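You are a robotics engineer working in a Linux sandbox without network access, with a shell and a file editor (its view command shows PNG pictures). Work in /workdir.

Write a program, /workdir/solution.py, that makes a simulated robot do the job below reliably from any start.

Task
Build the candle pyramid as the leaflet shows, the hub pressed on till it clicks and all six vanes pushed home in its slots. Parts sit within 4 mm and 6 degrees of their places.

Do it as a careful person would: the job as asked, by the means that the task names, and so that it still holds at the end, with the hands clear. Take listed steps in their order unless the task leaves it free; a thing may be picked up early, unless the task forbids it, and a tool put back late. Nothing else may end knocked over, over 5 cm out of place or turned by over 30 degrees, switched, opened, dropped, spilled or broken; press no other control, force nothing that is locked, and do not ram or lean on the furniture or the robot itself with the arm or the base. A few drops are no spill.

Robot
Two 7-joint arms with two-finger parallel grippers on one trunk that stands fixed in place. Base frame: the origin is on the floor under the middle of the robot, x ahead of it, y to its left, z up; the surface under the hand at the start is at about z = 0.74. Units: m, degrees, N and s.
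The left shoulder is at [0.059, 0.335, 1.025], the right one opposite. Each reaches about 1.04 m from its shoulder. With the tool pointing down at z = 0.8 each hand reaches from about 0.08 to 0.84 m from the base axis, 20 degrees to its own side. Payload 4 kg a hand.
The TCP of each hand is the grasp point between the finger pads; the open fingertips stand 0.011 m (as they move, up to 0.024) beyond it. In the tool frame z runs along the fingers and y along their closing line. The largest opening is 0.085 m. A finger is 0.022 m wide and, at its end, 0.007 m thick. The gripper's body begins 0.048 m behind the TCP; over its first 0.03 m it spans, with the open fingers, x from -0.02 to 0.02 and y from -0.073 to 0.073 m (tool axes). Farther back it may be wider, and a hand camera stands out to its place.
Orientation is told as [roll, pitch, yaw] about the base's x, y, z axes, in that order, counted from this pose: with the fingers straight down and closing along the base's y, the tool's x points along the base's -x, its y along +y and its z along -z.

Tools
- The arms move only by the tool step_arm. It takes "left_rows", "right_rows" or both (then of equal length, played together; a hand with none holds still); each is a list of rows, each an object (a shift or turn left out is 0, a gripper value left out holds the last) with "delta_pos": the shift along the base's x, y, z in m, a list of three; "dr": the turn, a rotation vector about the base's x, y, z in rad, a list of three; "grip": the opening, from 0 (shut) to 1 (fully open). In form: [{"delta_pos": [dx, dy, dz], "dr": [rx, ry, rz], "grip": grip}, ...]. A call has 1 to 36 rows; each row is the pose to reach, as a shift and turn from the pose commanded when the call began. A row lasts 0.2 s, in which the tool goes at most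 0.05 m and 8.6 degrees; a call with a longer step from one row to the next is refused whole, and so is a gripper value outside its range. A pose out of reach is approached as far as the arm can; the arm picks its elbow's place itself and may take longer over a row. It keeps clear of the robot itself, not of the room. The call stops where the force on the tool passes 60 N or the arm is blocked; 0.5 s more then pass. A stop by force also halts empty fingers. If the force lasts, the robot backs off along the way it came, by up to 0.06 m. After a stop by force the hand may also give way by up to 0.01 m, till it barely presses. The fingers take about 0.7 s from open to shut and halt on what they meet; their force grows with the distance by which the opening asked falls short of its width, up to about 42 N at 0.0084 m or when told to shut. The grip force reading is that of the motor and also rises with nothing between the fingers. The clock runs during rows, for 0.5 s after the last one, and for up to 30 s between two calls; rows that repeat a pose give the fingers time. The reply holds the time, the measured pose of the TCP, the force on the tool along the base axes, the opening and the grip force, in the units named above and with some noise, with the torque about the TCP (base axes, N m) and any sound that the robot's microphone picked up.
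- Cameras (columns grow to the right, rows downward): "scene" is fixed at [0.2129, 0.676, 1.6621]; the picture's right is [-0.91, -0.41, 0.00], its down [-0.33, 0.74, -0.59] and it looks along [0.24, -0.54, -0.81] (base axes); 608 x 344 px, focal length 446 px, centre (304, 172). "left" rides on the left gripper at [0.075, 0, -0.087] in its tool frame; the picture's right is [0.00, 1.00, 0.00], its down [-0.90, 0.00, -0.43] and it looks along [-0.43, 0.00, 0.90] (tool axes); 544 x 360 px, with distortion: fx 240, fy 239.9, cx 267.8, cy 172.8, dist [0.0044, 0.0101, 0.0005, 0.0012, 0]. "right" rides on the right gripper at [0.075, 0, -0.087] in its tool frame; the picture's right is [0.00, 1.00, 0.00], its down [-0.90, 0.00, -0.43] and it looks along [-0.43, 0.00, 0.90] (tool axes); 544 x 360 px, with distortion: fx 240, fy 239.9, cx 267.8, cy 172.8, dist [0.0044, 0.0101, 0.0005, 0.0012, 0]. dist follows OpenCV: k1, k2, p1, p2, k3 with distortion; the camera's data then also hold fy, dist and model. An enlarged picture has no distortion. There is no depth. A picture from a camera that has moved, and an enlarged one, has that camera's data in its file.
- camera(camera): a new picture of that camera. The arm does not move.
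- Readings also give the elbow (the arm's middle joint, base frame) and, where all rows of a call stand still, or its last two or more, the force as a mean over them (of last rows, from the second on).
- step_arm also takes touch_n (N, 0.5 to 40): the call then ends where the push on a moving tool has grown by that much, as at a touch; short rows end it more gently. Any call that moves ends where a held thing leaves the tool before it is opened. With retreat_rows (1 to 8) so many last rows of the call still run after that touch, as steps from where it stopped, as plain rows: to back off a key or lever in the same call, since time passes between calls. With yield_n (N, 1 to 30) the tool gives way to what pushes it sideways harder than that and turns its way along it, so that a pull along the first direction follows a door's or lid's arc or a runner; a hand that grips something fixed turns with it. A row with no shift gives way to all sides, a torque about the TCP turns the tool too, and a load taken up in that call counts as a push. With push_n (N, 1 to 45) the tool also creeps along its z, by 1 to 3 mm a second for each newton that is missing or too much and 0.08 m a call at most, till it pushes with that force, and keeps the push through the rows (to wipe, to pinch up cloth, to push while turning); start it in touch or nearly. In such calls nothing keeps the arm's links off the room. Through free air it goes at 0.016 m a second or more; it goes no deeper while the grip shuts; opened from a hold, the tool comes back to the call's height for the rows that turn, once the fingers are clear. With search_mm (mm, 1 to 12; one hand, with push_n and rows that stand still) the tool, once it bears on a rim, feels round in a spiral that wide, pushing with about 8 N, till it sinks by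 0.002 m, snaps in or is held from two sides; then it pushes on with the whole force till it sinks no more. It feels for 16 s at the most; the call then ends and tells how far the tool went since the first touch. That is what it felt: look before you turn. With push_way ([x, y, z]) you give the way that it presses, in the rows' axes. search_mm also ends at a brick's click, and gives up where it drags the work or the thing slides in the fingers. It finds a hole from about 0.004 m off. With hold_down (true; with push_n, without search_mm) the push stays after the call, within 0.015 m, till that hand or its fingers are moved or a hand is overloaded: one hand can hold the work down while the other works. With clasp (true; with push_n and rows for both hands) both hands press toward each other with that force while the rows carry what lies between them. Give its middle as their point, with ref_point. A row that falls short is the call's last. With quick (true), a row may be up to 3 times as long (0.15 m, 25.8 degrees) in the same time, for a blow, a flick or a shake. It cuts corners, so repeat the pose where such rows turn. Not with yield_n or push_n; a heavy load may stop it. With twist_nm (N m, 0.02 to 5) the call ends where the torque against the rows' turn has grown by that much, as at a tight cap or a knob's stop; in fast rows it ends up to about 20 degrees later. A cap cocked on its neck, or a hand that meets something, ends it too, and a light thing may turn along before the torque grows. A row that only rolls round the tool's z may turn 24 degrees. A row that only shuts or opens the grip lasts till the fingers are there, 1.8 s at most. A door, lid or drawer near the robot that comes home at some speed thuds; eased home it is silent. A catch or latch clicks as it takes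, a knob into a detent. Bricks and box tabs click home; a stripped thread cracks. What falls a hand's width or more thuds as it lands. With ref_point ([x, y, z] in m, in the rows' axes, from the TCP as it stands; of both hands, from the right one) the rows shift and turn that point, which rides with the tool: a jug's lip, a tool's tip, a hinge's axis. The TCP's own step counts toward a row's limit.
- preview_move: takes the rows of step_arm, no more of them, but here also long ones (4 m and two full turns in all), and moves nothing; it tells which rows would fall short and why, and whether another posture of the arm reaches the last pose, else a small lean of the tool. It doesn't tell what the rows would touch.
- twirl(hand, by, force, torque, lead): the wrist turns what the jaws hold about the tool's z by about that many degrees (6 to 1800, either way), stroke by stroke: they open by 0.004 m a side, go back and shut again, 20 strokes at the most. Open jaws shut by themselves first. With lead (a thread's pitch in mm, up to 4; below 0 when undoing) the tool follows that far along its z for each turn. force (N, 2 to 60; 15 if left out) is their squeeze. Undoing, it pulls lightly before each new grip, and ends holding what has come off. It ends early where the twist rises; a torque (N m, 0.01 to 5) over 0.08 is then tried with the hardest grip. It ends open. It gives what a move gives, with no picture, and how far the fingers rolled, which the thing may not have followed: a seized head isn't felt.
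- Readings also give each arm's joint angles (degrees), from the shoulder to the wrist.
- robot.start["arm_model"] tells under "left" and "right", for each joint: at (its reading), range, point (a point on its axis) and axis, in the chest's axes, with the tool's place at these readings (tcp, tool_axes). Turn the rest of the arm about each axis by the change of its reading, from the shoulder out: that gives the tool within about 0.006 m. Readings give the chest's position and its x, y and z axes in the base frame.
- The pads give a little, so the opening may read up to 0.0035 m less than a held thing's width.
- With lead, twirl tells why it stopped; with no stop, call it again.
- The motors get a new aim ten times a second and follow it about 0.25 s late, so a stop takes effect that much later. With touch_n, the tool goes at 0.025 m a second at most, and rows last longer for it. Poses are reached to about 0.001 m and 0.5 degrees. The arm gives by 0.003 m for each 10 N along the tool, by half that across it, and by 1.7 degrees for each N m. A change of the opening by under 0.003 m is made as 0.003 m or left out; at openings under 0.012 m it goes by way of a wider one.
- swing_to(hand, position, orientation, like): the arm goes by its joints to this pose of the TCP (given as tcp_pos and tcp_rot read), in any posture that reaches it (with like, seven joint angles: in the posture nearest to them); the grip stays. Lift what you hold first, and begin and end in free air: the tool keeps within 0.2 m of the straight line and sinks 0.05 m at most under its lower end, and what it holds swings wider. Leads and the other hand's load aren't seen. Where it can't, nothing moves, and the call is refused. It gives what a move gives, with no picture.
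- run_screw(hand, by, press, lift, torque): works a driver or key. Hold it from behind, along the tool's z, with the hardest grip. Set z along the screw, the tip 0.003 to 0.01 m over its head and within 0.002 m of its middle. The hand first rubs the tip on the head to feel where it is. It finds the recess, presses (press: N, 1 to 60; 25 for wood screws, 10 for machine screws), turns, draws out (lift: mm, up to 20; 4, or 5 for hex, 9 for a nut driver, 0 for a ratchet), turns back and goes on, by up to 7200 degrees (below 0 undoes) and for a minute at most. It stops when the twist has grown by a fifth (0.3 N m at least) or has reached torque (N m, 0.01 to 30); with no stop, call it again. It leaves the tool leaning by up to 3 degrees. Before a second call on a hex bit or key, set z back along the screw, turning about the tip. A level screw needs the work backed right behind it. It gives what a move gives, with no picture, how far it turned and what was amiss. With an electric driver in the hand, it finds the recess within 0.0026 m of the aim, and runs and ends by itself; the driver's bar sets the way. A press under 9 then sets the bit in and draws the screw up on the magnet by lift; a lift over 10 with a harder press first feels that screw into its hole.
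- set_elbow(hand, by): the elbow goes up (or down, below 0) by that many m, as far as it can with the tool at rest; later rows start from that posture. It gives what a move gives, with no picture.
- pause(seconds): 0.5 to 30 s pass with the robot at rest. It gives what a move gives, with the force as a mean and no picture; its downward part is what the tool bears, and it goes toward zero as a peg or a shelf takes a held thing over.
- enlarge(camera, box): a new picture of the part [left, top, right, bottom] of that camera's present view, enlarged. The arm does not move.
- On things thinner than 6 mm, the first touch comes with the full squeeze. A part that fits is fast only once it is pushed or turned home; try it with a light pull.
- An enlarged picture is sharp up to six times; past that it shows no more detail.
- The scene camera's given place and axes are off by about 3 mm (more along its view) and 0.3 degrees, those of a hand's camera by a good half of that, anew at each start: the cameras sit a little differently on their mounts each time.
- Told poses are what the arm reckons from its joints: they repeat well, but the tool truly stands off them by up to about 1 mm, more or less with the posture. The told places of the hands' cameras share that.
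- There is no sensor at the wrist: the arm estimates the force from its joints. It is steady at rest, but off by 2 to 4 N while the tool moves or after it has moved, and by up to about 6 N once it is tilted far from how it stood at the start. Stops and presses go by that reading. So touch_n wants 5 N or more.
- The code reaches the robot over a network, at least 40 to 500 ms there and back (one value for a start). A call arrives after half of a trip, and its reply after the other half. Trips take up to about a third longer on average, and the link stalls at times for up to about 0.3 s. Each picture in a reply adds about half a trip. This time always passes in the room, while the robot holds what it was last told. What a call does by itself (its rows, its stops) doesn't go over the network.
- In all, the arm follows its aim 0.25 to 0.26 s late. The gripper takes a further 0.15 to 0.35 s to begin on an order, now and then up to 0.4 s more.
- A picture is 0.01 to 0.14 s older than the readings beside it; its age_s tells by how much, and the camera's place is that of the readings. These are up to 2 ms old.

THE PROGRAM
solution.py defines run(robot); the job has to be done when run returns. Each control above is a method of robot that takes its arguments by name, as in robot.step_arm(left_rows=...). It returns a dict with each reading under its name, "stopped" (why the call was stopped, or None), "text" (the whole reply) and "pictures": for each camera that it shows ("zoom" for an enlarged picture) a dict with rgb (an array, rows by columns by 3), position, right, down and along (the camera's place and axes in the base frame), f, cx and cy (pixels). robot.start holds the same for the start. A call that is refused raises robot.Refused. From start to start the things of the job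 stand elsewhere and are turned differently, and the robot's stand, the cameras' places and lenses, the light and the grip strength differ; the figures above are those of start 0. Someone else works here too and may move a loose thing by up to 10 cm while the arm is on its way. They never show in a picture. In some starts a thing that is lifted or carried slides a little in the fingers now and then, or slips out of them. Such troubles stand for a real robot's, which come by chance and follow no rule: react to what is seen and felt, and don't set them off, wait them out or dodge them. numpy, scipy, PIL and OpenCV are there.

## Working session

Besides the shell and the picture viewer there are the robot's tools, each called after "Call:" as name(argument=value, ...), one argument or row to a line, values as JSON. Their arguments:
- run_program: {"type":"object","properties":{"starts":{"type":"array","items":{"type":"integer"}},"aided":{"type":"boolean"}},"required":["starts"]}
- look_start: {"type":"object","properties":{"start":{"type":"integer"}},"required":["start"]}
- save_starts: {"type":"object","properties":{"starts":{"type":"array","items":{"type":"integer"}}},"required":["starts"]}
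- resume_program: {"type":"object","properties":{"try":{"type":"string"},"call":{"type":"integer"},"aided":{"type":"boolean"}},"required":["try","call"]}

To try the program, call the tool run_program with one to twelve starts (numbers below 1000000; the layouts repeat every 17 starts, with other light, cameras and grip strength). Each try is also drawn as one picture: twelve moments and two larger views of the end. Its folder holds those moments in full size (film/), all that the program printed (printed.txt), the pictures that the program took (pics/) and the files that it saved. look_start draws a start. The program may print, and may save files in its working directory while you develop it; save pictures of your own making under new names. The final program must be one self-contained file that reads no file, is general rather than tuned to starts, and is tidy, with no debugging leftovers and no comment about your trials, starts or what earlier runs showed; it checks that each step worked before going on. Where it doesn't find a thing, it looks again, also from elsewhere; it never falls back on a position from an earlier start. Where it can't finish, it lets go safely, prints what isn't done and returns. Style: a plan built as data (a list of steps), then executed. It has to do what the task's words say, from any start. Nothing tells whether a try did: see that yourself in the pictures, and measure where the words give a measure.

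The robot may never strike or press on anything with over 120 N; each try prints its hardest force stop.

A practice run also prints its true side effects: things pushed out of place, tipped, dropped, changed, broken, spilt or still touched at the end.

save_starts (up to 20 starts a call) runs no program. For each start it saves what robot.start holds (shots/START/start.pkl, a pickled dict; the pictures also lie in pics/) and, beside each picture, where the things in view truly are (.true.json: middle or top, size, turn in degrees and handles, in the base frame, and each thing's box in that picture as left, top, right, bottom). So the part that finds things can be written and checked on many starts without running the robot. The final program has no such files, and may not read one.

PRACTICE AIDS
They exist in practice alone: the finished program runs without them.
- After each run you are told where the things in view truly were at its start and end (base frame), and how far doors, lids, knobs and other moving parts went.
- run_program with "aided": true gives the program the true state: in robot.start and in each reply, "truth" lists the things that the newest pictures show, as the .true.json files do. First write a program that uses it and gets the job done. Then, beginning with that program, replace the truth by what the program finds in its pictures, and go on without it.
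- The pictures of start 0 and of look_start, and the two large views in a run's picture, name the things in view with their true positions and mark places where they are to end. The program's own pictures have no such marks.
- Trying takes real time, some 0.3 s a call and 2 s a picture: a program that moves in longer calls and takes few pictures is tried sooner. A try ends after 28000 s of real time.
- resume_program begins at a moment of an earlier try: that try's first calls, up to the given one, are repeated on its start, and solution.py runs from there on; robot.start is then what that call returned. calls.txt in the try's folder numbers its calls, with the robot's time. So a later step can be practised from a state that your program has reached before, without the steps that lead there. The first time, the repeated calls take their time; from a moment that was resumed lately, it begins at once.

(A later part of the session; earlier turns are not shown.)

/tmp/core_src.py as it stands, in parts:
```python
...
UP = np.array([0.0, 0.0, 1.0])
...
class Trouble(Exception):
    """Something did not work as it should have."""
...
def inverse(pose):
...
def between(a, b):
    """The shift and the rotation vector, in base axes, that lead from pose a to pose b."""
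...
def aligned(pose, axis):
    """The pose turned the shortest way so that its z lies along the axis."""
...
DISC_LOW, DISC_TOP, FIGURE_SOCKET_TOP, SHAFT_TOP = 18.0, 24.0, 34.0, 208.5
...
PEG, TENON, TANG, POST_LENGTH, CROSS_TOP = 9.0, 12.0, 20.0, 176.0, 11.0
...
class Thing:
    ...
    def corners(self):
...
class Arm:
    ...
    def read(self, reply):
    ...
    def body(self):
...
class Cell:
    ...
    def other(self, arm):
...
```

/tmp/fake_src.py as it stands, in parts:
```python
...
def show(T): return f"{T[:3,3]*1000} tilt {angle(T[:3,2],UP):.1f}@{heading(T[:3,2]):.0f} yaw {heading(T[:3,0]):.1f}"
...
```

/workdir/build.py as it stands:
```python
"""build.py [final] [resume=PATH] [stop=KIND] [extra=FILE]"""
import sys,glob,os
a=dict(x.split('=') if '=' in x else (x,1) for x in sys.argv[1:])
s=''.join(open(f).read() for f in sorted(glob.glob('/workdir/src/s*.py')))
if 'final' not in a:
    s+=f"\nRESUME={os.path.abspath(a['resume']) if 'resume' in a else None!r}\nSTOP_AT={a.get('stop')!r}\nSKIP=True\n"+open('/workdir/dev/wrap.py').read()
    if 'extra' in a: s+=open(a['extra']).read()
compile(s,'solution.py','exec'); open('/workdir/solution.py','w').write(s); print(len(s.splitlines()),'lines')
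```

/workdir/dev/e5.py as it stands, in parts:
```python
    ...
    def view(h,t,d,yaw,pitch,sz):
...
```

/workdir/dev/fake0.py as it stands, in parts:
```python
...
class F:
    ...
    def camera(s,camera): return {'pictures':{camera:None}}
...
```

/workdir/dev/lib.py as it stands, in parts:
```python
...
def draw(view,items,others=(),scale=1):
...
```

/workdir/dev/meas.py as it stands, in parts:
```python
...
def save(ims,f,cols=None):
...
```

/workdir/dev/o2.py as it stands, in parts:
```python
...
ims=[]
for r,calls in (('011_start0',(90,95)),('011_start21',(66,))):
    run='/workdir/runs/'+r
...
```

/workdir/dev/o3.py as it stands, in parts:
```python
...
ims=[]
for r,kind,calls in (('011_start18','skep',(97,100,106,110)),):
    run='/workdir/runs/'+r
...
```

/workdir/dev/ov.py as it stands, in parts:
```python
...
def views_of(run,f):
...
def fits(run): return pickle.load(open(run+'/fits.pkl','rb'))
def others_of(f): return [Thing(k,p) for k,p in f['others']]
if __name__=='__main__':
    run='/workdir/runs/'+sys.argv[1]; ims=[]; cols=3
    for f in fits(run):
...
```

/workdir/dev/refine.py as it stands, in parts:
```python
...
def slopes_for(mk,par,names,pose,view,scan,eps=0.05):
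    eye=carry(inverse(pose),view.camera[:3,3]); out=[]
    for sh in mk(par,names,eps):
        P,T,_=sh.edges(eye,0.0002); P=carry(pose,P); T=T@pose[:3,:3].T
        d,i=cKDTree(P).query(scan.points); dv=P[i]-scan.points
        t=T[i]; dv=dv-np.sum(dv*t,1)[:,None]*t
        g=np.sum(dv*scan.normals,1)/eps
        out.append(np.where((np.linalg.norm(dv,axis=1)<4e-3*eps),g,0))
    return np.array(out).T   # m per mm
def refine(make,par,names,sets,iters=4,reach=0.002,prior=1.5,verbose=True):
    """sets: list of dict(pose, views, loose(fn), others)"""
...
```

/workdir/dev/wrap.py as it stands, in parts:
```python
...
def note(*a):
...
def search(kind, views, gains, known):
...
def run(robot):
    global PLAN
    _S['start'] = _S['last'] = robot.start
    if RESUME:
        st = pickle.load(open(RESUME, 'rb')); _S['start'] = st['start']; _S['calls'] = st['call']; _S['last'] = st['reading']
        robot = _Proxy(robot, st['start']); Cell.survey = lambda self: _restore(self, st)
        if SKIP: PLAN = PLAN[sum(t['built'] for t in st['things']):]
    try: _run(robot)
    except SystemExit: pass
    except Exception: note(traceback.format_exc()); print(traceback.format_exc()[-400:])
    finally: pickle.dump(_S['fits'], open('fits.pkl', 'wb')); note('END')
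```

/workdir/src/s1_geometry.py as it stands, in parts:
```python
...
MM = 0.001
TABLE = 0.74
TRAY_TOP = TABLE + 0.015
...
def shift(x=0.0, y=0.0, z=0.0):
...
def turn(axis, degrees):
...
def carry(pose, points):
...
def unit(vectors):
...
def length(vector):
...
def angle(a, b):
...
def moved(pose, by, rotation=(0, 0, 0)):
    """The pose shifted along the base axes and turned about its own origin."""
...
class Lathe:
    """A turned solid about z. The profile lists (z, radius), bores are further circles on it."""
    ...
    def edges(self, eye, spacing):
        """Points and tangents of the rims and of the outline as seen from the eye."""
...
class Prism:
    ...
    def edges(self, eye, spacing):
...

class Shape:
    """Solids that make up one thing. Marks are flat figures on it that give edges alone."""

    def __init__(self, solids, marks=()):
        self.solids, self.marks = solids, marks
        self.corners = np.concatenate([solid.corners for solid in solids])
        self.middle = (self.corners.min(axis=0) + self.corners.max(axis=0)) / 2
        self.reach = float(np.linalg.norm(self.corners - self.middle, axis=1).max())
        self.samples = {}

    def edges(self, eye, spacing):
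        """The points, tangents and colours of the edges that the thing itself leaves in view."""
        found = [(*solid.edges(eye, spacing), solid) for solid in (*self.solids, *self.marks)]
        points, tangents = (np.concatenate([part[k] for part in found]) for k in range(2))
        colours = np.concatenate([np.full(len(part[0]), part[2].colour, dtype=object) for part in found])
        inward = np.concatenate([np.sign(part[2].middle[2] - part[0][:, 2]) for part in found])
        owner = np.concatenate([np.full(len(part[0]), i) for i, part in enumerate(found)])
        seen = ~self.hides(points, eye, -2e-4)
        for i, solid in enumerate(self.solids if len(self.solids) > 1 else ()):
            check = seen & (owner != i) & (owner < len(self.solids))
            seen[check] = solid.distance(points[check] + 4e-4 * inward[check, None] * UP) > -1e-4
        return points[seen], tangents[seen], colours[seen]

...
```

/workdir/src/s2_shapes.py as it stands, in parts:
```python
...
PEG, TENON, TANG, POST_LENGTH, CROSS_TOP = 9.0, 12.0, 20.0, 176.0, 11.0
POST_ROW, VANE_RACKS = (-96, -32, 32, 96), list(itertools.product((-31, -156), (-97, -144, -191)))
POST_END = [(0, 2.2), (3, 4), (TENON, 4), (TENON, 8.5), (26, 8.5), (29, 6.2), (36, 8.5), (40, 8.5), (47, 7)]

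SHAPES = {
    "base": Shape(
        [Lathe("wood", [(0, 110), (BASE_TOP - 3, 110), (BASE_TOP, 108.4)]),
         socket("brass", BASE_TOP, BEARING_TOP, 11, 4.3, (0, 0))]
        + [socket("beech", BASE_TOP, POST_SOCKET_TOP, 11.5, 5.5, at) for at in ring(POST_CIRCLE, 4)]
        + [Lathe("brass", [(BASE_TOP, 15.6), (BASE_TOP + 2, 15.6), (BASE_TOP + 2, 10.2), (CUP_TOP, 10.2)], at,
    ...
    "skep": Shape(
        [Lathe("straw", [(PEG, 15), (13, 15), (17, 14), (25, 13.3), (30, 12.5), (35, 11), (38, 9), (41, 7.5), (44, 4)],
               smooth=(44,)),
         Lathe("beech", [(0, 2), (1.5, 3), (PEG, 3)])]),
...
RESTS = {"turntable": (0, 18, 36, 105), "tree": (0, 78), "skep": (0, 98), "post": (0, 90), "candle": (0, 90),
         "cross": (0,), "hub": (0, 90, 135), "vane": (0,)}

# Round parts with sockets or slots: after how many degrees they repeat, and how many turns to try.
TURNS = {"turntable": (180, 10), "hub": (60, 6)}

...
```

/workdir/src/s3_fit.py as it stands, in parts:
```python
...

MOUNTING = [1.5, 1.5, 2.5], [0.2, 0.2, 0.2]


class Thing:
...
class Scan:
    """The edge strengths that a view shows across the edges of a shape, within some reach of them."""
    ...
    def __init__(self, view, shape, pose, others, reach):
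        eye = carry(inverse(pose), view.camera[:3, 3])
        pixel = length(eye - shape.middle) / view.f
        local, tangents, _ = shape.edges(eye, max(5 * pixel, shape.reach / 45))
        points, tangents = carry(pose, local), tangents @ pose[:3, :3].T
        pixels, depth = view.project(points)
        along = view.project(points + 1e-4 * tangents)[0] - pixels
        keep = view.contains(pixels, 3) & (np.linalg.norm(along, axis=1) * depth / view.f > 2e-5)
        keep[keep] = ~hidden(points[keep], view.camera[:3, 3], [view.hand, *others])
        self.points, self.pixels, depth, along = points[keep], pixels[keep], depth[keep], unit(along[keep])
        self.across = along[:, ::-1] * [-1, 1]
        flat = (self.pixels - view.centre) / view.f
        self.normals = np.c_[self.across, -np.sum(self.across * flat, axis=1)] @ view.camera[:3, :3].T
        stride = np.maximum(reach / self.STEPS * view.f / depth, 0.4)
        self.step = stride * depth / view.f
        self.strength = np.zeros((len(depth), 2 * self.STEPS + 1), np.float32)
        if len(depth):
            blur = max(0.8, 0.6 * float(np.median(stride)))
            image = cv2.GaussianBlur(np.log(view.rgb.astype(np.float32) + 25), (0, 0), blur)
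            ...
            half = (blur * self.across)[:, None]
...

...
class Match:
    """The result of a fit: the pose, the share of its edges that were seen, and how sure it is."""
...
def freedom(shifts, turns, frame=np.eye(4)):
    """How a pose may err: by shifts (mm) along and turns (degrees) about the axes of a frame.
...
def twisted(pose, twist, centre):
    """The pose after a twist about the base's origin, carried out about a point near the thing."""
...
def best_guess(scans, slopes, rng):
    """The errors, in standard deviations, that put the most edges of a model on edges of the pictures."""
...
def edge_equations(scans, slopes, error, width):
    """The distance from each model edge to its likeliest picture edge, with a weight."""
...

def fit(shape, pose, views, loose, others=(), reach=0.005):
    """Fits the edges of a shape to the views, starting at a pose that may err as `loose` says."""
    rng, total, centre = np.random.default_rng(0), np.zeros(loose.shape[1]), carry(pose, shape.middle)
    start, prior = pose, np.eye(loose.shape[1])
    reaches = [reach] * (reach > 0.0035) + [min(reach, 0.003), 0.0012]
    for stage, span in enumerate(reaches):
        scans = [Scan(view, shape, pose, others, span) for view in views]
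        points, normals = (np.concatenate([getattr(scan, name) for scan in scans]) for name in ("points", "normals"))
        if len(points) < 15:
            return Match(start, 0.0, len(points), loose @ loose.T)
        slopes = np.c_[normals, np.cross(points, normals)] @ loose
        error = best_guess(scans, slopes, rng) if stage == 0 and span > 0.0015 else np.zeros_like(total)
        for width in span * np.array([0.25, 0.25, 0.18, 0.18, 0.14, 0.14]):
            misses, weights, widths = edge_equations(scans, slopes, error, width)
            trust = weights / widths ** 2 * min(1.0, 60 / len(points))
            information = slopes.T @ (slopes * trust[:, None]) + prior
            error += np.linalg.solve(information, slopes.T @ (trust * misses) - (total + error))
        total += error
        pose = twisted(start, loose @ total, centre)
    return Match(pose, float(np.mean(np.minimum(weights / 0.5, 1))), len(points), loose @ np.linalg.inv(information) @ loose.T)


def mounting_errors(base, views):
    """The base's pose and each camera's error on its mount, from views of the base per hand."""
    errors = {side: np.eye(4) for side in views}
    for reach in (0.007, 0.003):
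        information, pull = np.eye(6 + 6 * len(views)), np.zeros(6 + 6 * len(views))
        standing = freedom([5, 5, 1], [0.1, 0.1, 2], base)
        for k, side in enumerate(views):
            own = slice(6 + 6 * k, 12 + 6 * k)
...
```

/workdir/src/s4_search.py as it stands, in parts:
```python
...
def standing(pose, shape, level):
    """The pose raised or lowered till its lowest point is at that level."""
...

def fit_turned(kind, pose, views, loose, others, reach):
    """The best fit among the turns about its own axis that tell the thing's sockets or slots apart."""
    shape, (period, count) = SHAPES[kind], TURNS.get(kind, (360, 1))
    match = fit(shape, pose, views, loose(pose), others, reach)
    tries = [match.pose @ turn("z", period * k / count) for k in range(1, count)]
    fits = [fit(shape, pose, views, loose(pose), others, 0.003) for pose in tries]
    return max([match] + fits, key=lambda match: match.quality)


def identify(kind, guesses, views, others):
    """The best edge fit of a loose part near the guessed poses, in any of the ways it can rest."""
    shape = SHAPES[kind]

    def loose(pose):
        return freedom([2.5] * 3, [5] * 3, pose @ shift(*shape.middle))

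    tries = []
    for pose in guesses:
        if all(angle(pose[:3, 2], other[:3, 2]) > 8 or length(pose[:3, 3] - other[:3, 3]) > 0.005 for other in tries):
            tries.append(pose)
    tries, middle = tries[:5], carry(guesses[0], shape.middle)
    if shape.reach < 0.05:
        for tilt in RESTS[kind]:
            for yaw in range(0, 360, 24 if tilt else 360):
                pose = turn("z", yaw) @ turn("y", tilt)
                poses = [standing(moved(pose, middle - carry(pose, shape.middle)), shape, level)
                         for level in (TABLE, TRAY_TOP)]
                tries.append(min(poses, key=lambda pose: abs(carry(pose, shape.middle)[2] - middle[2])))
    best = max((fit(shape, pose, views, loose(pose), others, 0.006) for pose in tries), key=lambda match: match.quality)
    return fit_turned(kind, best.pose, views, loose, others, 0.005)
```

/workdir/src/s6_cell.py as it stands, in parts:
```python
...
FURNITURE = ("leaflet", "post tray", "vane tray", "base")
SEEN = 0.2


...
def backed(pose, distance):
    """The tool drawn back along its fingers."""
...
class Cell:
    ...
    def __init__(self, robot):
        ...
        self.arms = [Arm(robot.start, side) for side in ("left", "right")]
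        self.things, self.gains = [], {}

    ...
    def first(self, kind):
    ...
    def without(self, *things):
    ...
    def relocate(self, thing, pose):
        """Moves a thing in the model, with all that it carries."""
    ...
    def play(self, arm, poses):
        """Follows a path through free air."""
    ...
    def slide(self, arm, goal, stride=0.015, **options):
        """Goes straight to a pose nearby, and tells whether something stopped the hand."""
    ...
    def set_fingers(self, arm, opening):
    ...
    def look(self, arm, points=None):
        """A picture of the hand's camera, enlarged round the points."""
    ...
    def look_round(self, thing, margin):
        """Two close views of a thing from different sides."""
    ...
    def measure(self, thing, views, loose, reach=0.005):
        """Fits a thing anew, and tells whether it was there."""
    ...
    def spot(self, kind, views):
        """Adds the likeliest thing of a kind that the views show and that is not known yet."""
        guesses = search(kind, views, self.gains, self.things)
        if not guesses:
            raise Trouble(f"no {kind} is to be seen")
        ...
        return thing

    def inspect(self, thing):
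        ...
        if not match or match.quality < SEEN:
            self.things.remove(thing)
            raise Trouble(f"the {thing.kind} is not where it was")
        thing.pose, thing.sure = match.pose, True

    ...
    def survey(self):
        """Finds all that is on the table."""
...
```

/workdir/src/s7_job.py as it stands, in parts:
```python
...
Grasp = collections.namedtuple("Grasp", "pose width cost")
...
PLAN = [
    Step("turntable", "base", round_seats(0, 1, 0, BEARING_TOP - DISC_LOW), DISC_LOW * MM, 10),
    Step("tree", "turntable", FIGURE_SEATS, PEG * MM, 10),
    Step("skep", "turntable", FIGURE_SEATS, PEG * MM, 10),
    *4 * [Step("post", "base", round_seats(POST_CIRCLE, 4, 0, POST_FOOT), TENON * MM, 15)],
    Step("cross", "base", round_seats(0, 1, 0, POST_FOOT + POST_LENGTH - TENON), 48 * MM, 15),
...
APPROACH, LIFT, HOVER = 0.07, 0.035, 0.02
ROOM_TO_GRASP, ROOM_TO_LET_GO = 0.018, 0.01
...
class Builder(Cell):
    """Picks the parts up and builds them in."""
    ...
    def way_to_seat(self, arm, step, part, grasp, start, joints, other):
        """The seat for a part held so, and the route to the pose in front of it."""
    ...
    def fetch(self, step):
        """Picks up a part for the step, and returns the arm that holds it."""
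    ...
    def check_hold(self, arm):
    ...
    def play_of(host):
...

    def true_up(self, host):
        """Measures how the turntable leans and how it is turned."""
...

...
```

View /workdir/pics/m.png

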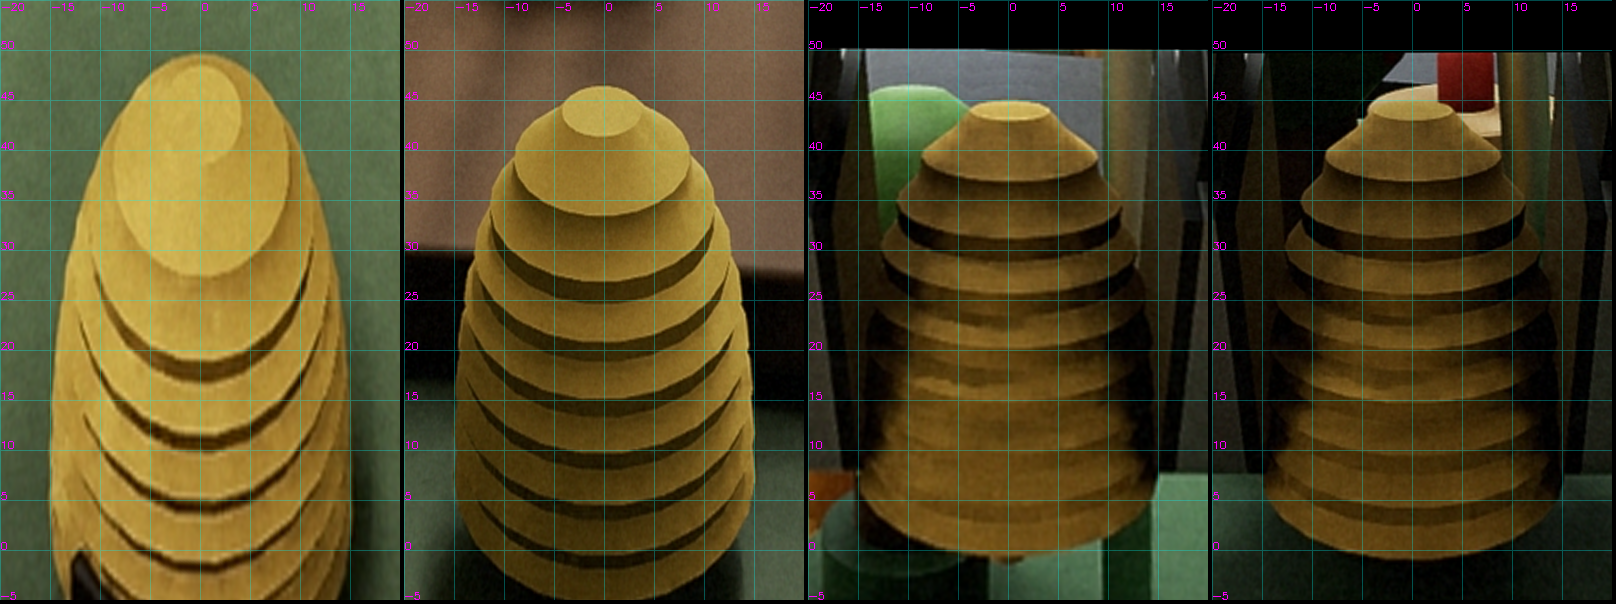

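```bash
cd /workdir && python3 - <<'EOF'
import re
p='src/s1_geometry.py'; s=open(p).read()
s=s.replace('''class Shape:
    """Solids that make up one thing. Marks are flat figures on it that give edges alone."""

    def __init__(self, solids, marks=()):
        self.solids, self.marks = solids, marks
''','''class Shape:
    """Solids that make up one thing. Marks are flat figures on it that give edges alone.

    The first `plain` solids hide what lies behind them, but their own edges are left out.
    """

    def __init__(self, solids, marks=(), plain=0):
        self.solids, self.marks, self.plain = solids, marks, plain
''')
s=s.replace('''        """The points, tangents and colours of the edges that the thing itself leaves in view."""
        found = [(*solid.edges(eye, spacing), solid) for solid in (*self.solids, *self.marks)]
        points, tangents = (np.concatenate([part[k] for part in found]) for k in range(2))
        colours = np.concatenate([np.full(len(part[0]), part[2].colour, dtype=object) for part in found])
        inward = np.concatenate([np.sign(part[2].middle[2] - part[0][:, 2]) for part in found])
        owner = np.concatenate([np.full(len(part[0]), i) for i, part in enumerate(found)])
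''','''        """The points and tangents of the edges that the thing itself leaves in view."""
        found = [(*solid.edges(eye, spacing), solid) for solid in (*self.solids[self.plain:], *self.marks)]
        points, tangents = (np.concatenate([part[k] for part in found]) for k in range(2))
        inward = np.concatenate([np.sign(part[2].middle[2] - part[0][:, 2]) for part in found])
        owner = np.concatenate([np.full(len(part[0]), i) for i, part in enumerate(found, self.plain)])
''')
s=s.replace("return points[seen], tangents[seen], colours[seen]","return points[seen], tangents[seen]")
open(p,'w').write(s)

p='src/s2_shapes.py'; s=open(p).read()
s=s.replace('''[Lathe("straw", [(PEG, 15), (13, 15), (17, 14), (25, 13.3), (30, 12.5), (35, 11), (38, 9), (41, 7.5), (44, 4)],
               smooth=(44,)),''','''[Lathe("straw", [(PEG + 4.375 * (k + half), radius * share) for k, radius in enumerate(SKEP_COILS)
                         for half, share in ((0, 1), (0.5, 0.92))][:-2] + [(39.6, 8.8), (44, 4)]),''')
s=s.replace('''POST_END = [''','''SKEP_COILS = (15, 15, 14.8, 14.4, 13.8, 12.8, 11.3, 8.8)
POST_END = [''')
s=s.replace('''# Round parts with sockets or slots: after how many degrees they repeat, and how many turns to try.
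TURNS = {"turntable": (180, 10), "hub": (60, 6)}''','''# Round parts whose sockets or slots show how they are turned, and after how many degrees these repeat.
TURNS = {kind: (Shape(SHAPES[kind].solids, SHAPES[kind].marks, plain=2), period)
         for kind, period in (("turntable", 180), ("hub", 60))}''')
open(p,'w').write(s)

p='src/s3_fit.py'; s=open(p).read()
s=s.replace("local, tangents, _ = shape.edges(eye, max(5 * pixel, shape.reach / 45))","local, tangents = shape.edges(eye, max(5 * pixel, shape.reach / 45))")
old=s[s.index('def fit(shape'):s.index('def mounting_errors')]
new='''def fit(shape, pose, views, loose, others=(), reach=0.005):
    """Fits the edges of a shape to the views, starting at a pose that may err as `loose` says.

    Among several views each may be off a little by itself, as the arm's posture makes it.
    """
    count, start, centre = loose.shape[1], pose, carry(pose, shape.middle)
    own = np.split(np.eye(3 * len(views)) * POSTURE_ERROR * (len(views) > 1), len(views))
    total, rng = np.zeros(count + 3 * len(views)), np.random.default_rng(0)
    for stage, span in enumerate([reach] * (reach > 0.0035) + [min(reach, 0.003), 0.0012]):
        scans = [Scan(view, shape, moved(pose, off @ total[count:]), others, span) for view, off in zip(views, own)]
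        slopes = np.concatenate([np.c_[np.c_[scan.normals, np.cross(scan.points, scan.normals)] @ loose, scan.normals @ off]
                                 for scan, off in zip(scans, own)])
        if len(slopes) < 15:
            return Match(start, 0.0, len(slopes), loose @ loose.T)
        error = np.zeros_like(total)
        if stage == 0:
            error[:count] = best_guess(scans, slopes[:, :count], rng)
        for width in span * np.array([0.25, 0.25, 0.18, 0.18, 0.14, 0.14]):
            misses, weights, widths = edge_equations(scans, slopes, error, width)
            trust = weights / widths ** 2 * min(1.0, 60 / len(slopes))
            information = slopes.T @ (slopes * trust[:, None]) + np.eye(len(total))
            error += np.linalg.solve(information, slopes.T @ (trust * misses) - (total + error))
        total += error
        pose = twisted(start, loose @ total[:count], centre)
    covariance = loose @ np.linalg.inv(information)[:count, :count] @ loose.T
    return Match(pose, float(np.mean(np.minimum(weights / 0.5, 1))), len(slopes), covariance)


'''
s=s.replace(old,new).replace("MOUNTING = [1.5, 1.5, 2.5], [0.2, 0.2, 0.2]\n","MOUNTING = [1.5, 1.5, 2.5], [0.2, 0.2, 0.2]\nPOSTURE_ERROR = 0.5 * MM\n")
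open(p,'w').write(s)

p='src/s4_search.py'; s=open(p).read()
old=s[s.index('def fit_turned'):]
new='''def fit_turned(kind, pose, views, loose, others, reach):
    """A fit that also tries all turns of a part with sockets or slots, and takes the nearest of those alike."""
    match = fit(SHAPES[kind], pose, views, loose(pose), others, reach)
    if kind not in TURNS:
        return match
    marks, period = TURNS[kind]
    tries = [match.pose @ turn("z", yaw) for yaw in np.arange(-period / 2, period / 2, 7.5)]
    best = max((fit(marks, pose, views, freedom([0.3] * 3, [0.1, 0.1, 3], pose), others, 0.003) for pose in tries),
               key=lambda match: match.quality * min(match.count, 60))
    return fit(SHAPES[kind], best.pose, views, freedom([0.5] * 3, [0.5] * 3, best.pose), others, 0.002)


def identify(kind, guesses, views, others):
    """The best edge fit of a loose part near the guessed poses, in any of the ways it can rest."""
    shape = SHAPES[kind]

    def loose(pose):
        return freedom([3] * 3, [5] * 3, pose @ shift(*shape.middle))

    tries = []
    for pose in guesses:
        if all(angle(pose[:3, 2], other[:3, 2]) > 8 or length(pose[:3, 3] - other[:3, 3]) > 0.005 for other in tries):
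            tries.append(pose)
    tries, middle = tries[:5], carry(guesses[0], shape.middle)
    sight = sum(unit(view.camera[:3, 3] - middle) for view in views)
    for tilt, level in itertools.product(RESTS[kind], (TABLE, TRAY_TOP)) if shape.reach < 0.05 else ():
        for yaw in range(0, 360, 24 if tilt else 360):
            pose = standing(turn("z", yaw) @ turn("y", tilt), shape, level)
            offset = middle - carry(pose, shape.middle)
            tries.append(moved(pose, offset - sight * offset[2] / sight[2]))
    best = max((fit(shape, pose, views, loose(pose), others, 0.008) for pose in tries), key=lambda match: match.quality)
    return fit_turned(kind, best.pose, views, loose, others, 0.005)
'''
s=s.replace(old,new); open(p,'w').write(s)
p='dev/refine.py'; s=open(p).read(); s=s.replace("P,T,_=sh.edges","P,T=sh.edges"); open(p,'w').write(s)
EOF
cd dev; cat > o4.py <<'EOF'
from ov import *
ims=[]
for r in ('011_start0','011_start18','011_start21'):
    run='/workdir/runs/'+r
    for f in fits(run):
        if f['tag'] in('identify','fit_turned'):
            V=views_of(run,f); O=others_of(f); t=time.time()
            if f['tag']=='identify': m=identify(f['kind'],[f['start']],V,O)
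            else: m=fit_turned(f['kind'],f['start'],V,lambda pose: freedom([1, 1, 1], [2, 2, 5], pose),O,0.008)
            print(r,f['call'],f['tag'],f['kind'],'%.2f -> %.2f'%(f['q'],m.quality),show(m.pose),'%.1fs'%(time.time()-t))
            for v in V[-1:]:
                im=draw(v,[(SHAPES[f['kind']],m.pose)],O); cv2.putText(im,f"{v.n} {f['kind']} {m.quality:.2f}",(4,16),0,0.55,(255,255,255),2); ims.append(im)
save([cv2.resize(i,None,fx=.75,fy=.75,interpolation=cv2.INTER_AREA) for i in ims],'/workdir/pics/m.png',4)
EOF
python3 o4.py
```

```text
011_start0 43 identify turntable 0.54 -> 0.78 [534.9761 460.8396 737.6846] z=[ 0.0011 -0.0019  1.    ] yaw=-8.49 1.0s
011_start0 64 fit_turned turntable 0.54 -> 0.74 [394.6072  41.8108 755.7349] z=[-0.0006 -0.0001  1.    ] yaw=-3.62 1.0s
011_start0 68 identify tree 0.50 -> 0.69 [645.7823 342.4331 737.8451] z=[-0.0037  0.0088  1.    ] yaw=0.17 2.0s
011_start0 90 fit_turned turntable 0.47 -> 0.46 [393.9896  41.7996 756.473 ] z=[ 0.0287 -0.0017  0.9996] yaw=-4.85 1.0s
011_start0 95 identify skep 0.29 -> 0.59 [507.9635 292.1488 754.2091] z=[-0.0005  0.0002  1.    ] yaw=-0.25 2.7s
011_start18 44 identify turntable 0.77 -> 0.78 [466.6218 531.4418 739.0909] z=[ 0.    -0.001  1.   ] yaw=-107.65 1.1s
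011_start18 66 fit_turned turntable 0.69 -> 0.82 [468.4095   1.1904 757.0693] z=[ 0.0009 -0.0011  1.    ] yaw=5.88 1.1s
011_start18 70 identify tree 0.70 -> 0.72 [636.6184 288.2008 739.3552] z=[-0.0062  0.0107  0.9999] yaw=-0.01 2.0s
011_start18 92 fit_turned turntable 0.51 -> 0.57 [468.2231   1.0657 757.5379] z=[ 0.0165 -0.0006  0.9999] yaw=5.44 1.0s
011_start18 97 identify skep 0.43 -> 0.60 [561.4392 482.9639 740.1445] z=[ 0.0024 -0.009   1.    ] yaw=0.01 2.4s
011_start21 43 identify turntable 0.36 -> 0.38 [525.9453 489.3067 737.5406] z=[0.0368 0.2957 0.9546] yaw=178.12 1.0s
011_start21 66 fit_turned turntable 0.54 -> 0.76 [363.6318 -20.2968 758.1833] z=[0.0014 0.0005 1.    ] yaw=-95.89 1.1s
```

View /workdir/pics/m.png

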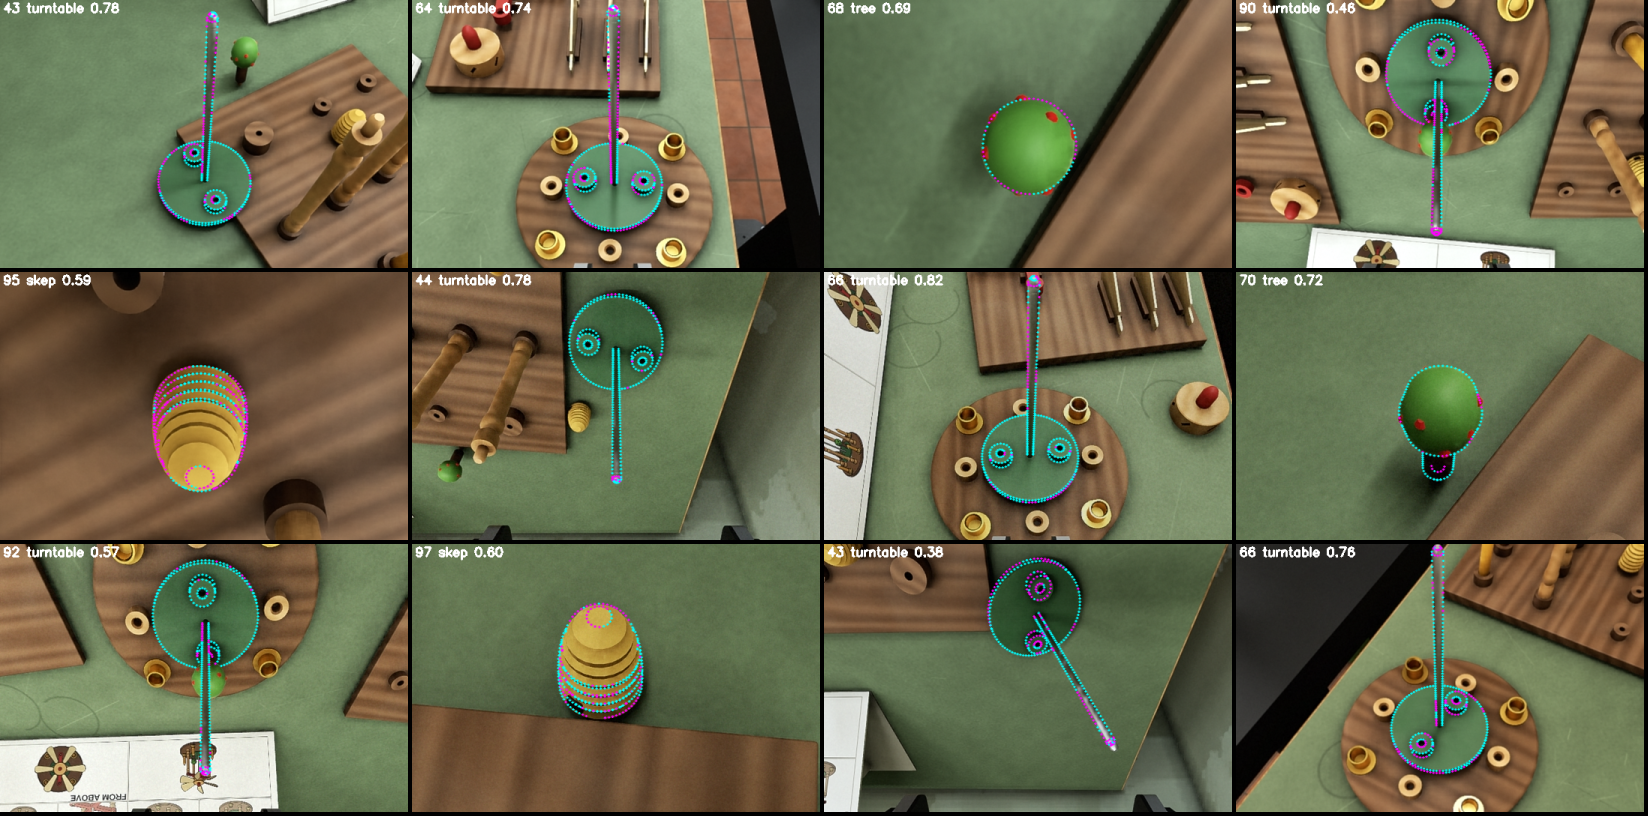

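```bash
cd /workdir && python3 - <<'EOF'
p='src/s7_job.py'; s=open(p).read()
s=s.replace('''PEG * MM, 10),''','''PEG * MM, 0),''')
old=s[s.index('    def true_up'):]
new='''    def true_up(self, turntable):
        """Measures how the turntable is turned."""
        views = self.look_round(turntable, 0.005)
        start = aligned(turntable.pose, UP)
        match = fit_turned("turntable", start, views, lambda pose: self.play_of(turntable), self.without(turntable), 0.006)
        if match.quality < SEEN:
            raise Trouble("the turntable is not where it was")
        self.relocate(turntable, match.pose)

    def bring(self, arm, step):
        """Carries the held part to a free seat, sights both, and returns the seat."""
        for _ in range(3):
            grasp = Grasp(inverse(arm.grip), arm.width, 0)
            way = self.way_to_seat(arm, step, arm.held, grasp, arm.pose, arm.joints, self.other(arm).body())
            if not way:
                raise Trouble(f"there is no free way for the {step.kind}")
            self.play(arm, way[1].poses)
            self.check_hold(arm)
            self.sight(arm, self.first(step.host), way[0])
            by, rotation = between(grasp.pose, inverse(arm.grip))
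            if length(by) < 0.005 and length(rotation) < 0.1:
                return way[0]
        raise Trouble(f"the {step.kind} keeps sliding in the fingers")

    def thread(self, arm, tool):
        """Slips the cross over the tip of the shaft and leads it down to the posts."""
        turntable, cross = self.first("turntable"), arm.held
        self.measure(turntable, [self.look(arm, turntable.corners())], self.play_of(turntable))
        tip = carry(turntable.pose, UP * SHAFT_TOP * MM)
        over = moved(tool, tip - carry(tool @ arm.grip, cross.shape.middle) + UP * CROSS_TOP * MM / 2)
        self.slide(arm, moved(over, UP * 0.004))
        if self.slide(arm, moved(over, -UP * 0.008), stride=0.003, touch_n=6):
            raise Trouble("the cross does not go over the shaft")
        return self.slide(arm, moved(tool, UP * 0.016), stride=0.005, touch_n=8)

    def lower(self, arm, step, seat):
        """Lowers the held part into its seat, and tells whether it got there."""
        tool = self.first(step.host).pose @ seat @ inverse(arm.grip)
        if step.kind == "cross":
            self.thread(arm, tool)
        else:
            self.slide(arm, moved(tool, UP * (step.depth + 0.004)))
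        self.slide(arm, moved(tool, UP * (-0.006 if step.force else 0.0005)), stride=0.003, touch_n=8)
        note("touch", step.kind, (arm.pose[:3, 3] - tool[:3, 3]) / MM)
        if step.force:
            reply = self.step({arm: [arm.pose] * 8}, push_n=step.force, push_way=[0, 0, -1])
            note("pushed", step.kind, (arm.pose[:3, 3] - tool[:3, 3]) / MM, reply["text"] if step.kind == "hub" else "")
        return True

    def build_in(self, arm, step):
        part, host = arm.held, self.first(step.host)
        seat = self.bring(arm, step)
        self.lower(arm, step, seat)
        self.sight(arm, host, seat)
        note("held at", show(inverse(host.pose @ seat) @ part.pose))
        self.set_fingers(arm, arm.width + ROOM_TO_LET_GO)
        arm.held = None
        self.slide(arm, backed(arm.pose, APPROACH))
        self.measure(part, [self.look(arm, part.corners())], freedom([1, 1, 2], [2, 2, 2], part.pose))
        note("left at", show(inverse(host.pose @ seat) @ part.pose))
        part.host, part.built = host, True

    def carry_out(self, step):
        if step.kind in ("tree", "skep"):
            self.true_up(self.first("turntable"))
        for attempt in range(3):
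            try:
                arm = self.fetch(step)
                break
            except Trouble:
                if attempt == 2:
                    raise
        self.build_in(arm, step)


def run(robot):
    builder = Builder(robot)
    builder.survey()
    for step in PLAN:
        builder.carry_out(step)
'''
s=s.replace(old,new); open(p,'w').write(s)
p='src/s6_cell.py'; s=open(p).read()
s=s.replace("self.things, self.gains = [], {}","self.things, self.decoys, self.gains = [], [], {}")
s=s.replace("guesses = search(kind, views, self.gains, self.things)\n        if not guesses:","guesses = search(kind, views, self.gains, self.things + self.decoys)\n        if not guesses:")
s=s.replace('''            self.things.remove(thing)
            raise Trouble(f"the {thing.kind} is not where it was")''','''            self.things.remove(thing)
            self.decoys.append(thing)
            raise Trouble(f"the {thing.kind} is not where it was")''')
s=s.replace("SEEN = 0.2\n","SEEN = 0.3\n")
open(p,'w').write(s)
EOF
sed -i 's/print(traceback.format_exc()\[-400:\])/print(traceback.format_exc().splitlines()[-1][-150:])/' dev/wrap.py
cat > dev/lg.sh <<'EOF'
#!/bin/bash
# lg.sh RUN [from-pattern] : condensed log
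grep -v '\] \. ' /workdir/runs/$1/log.txt | grep -v '^  ' | grep -v '^$' | sed -n "/${2:-===== STEP}/,\$p" | sed -E 's/ c[0-9]+\]/]/; s/views \[[0-9, ]*\] //; s/ +/ /g; s/\[ /[/g' | cut -c1-${3:-150}
EOF
chmod +x dev/lg.sh; python3 build.py
```

```text
1638 lines
```

Call:
run_program(
  starts=[0,1],
)

```text
start 0: the program ran to its end; ended at 658 s after 318 calls; force stops 0; side effects: none; picture: runs/012_start0/film.png
truly, at the start (base frame, m): pyramid base middle [0.395, 0.041, 0.758], turned -4.0 degrees; pyramid turntable middle [0.536, 0.46, 0.844], turned 172.0 degrees; skep figure middle [0.509, 0.291, 0.777], turned -65.0 degrees; apple tree figure middle [0.647, 0.342, 0.773], turned -171.0 degrees; turned post middle [0.446, 0.411, 0.844], turned -89.0 degrees; beeswax candle middle [0.361, 0.409, 0.79], turned -89.0 degrees; turned post middle [0.448, 0.347, 0.844], turned -89.0 degrees; beeswax candle middle [0.363, 0.345, 0.79], turned -89.0 degrees; turned post middle [0.449, 0.283, 0.844], turned -89.0 degrees; beeswax candle middle [0.364, 0.281, 0.79], turned -89.0 degrees; turned post middle [0.45, 0.219, 0.844], turned -89.0 degrees; beeswax candle middle [0.365, 0.217, 0.79], turned -89.0 degrees; pyramid cross middle [0.545, -0.286, 0.77], turned -91.0 degrees; pyramid vane middle [0.449, -0.182, 0.771], turned -91.0 degrees; pyramid vane middle [0.446, -0.307, 0.771], turned -91.0 degrees; pyramid vane middle [0.402, -0.181, 0.771], turned -91.0 degrees
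truly, at the end (base frame, m): pyramid base middle [0.395, 0.041, 0.758], turned -4.0 degrees; pyramid turntable middle [0.396, 0.041, 0.862], turned 176.0 degrees; skep figure middle [0.366, 0.043, 0.805], turned 155.0 degrees; apple tree figure middle [0.426, 0.039, 0.815], turned -46.0 degrees; turned post middle [0.328, 0.046, 0.845], turned -64.0 degrees; beeswax candle middle [0.453, -0.025, 0.793], turned -139.0 degrees; turned post middle [0.391, -0.026, 0.845], turned -153.0 degrees; beeswax candle middle [0.337, 0.109, 0.793], turned -93.0 degrees; turned post middle [0.463, 0.037, 0.845], turned -50.0 degrees; beeswax candle middle [0.33, -0.017, 0.793], turned 132.0 degrees; turned post middle [0.4, 0.109, 0.845], turned -64.0 degrees; beeswax candle middle [0.462, 0.1, 0.793], turned -34.0 degrees; pyramid cross middle [0.395, 0.041, 0.925], turned -94.0 degrees; pyramid vane middle [0.449, -0.182, 0.771], turned -91.0 degrees; pyramid vane middle [0.446, -0.307, 0.771], turned -91.0 degrees; pyramid vane middle [0.402, -0.181, 0.771], turned -91.0 degrees

start 1: the program ran to its end; ended at 153 s after 77 calls; force stops 0; side effects: none; picture: runs/012_start1/film.png
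truly, at the start (base frame, m): pyramid base middle [0.468, 0.0, 0.758], turned 96.0 degrees; pyramid turntable middle [0.466, 0.531, 0.844], turned 72.0 degrees; skep figure middle [0.561, 0.483, 0.762], turned -38.0 degrees; apple tree figure middle [0.636, 0.289, 0.773], turned -114.0 degrees; turned post middle [0.463, 0.435, 0.844], turned -96.0 degrees; beeswax candle middle [0.378, 0.444, 0.79], turned -96.0 degrees; turned post middle [0.456, 0.371, 0.844], turned -96.0 degrees; beeswax candle middle [0.371, 0.38, 0.79], turned -96.0 degrees; turned post middle [0.449, 0.308, 0.844], turned -96.0 degrees; beeswax candle middle [0.365, 0.317, 0.79], turned -96.0 degrees; turned post middle [0.442, 0.244, 0.844], turned -96.0 degrees; beeswax candle middle [0.358, 0.253, 0.79], turned -96.0 degrees; pyramid cross middle [0.472, -0.325, 0.77], turned -81.0 degrees; pyramid vane middle [0.359, -0.24, 0.771], turned -81.0 degrees; pyramid vane middle [0.379, -0.363, 0.771], turned -81.0 degrees; pyramid vane middle [0.313, -0.247, 0.771], turned -81.0 degrees
truly, at the end (base frame, m): pyramid base middle [0.468, 0.0, 0.758], turned 96.0 degrees; pyramid turntable middle [0.468, 0.0, 0.862], turned 6.0 degrees; skep figure middle [0.561, 0.483, 0.762], turned -38.0 degrees; apple tree figure middle [0.6, 0.206, 0.767], turned -31.0 degrees; turned post middle [0.463, 0.435, 0.844], turned -96.0 degrees; beeswax candle middle [0.378, 0.444, 0.79], turned -96.0 degrees; turned post middle [0.456, 0.371, 0.844], turned -96.0 degrees; beeswax candle middle [0.371, 0.38, 0.79], turned -96.0 degrees; turned post middle [0.449, 0.308, 0.844], turned -96.0 degrees; beeswax candle middle [0.365, 0.317, 0.79], turned -96.0 degrees; turned post middle [0.442, 0.244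, 0.844], turned -96.0 degrees; beeswax candle middle [0.358, 0.253, 0.79], turned -96.0 degrees; pyramid cross middle [0.472, -0.325, 0.77], turned -81.0 degrees; pyramid vane middle [0.359, -0.24, 0.771], turned -81.0 degrees; pyramid vane middle [0.379, -0.363, 0.771], turned -81.0 degrees; pyramid vane middle [0.313, -0.247, 0.771], turned -81.0 degrees
th>.Trouble: the left hand did not get through: stopped in row 9 (left hand): the held thing left the tool; the commanded pose is now the measured one
```

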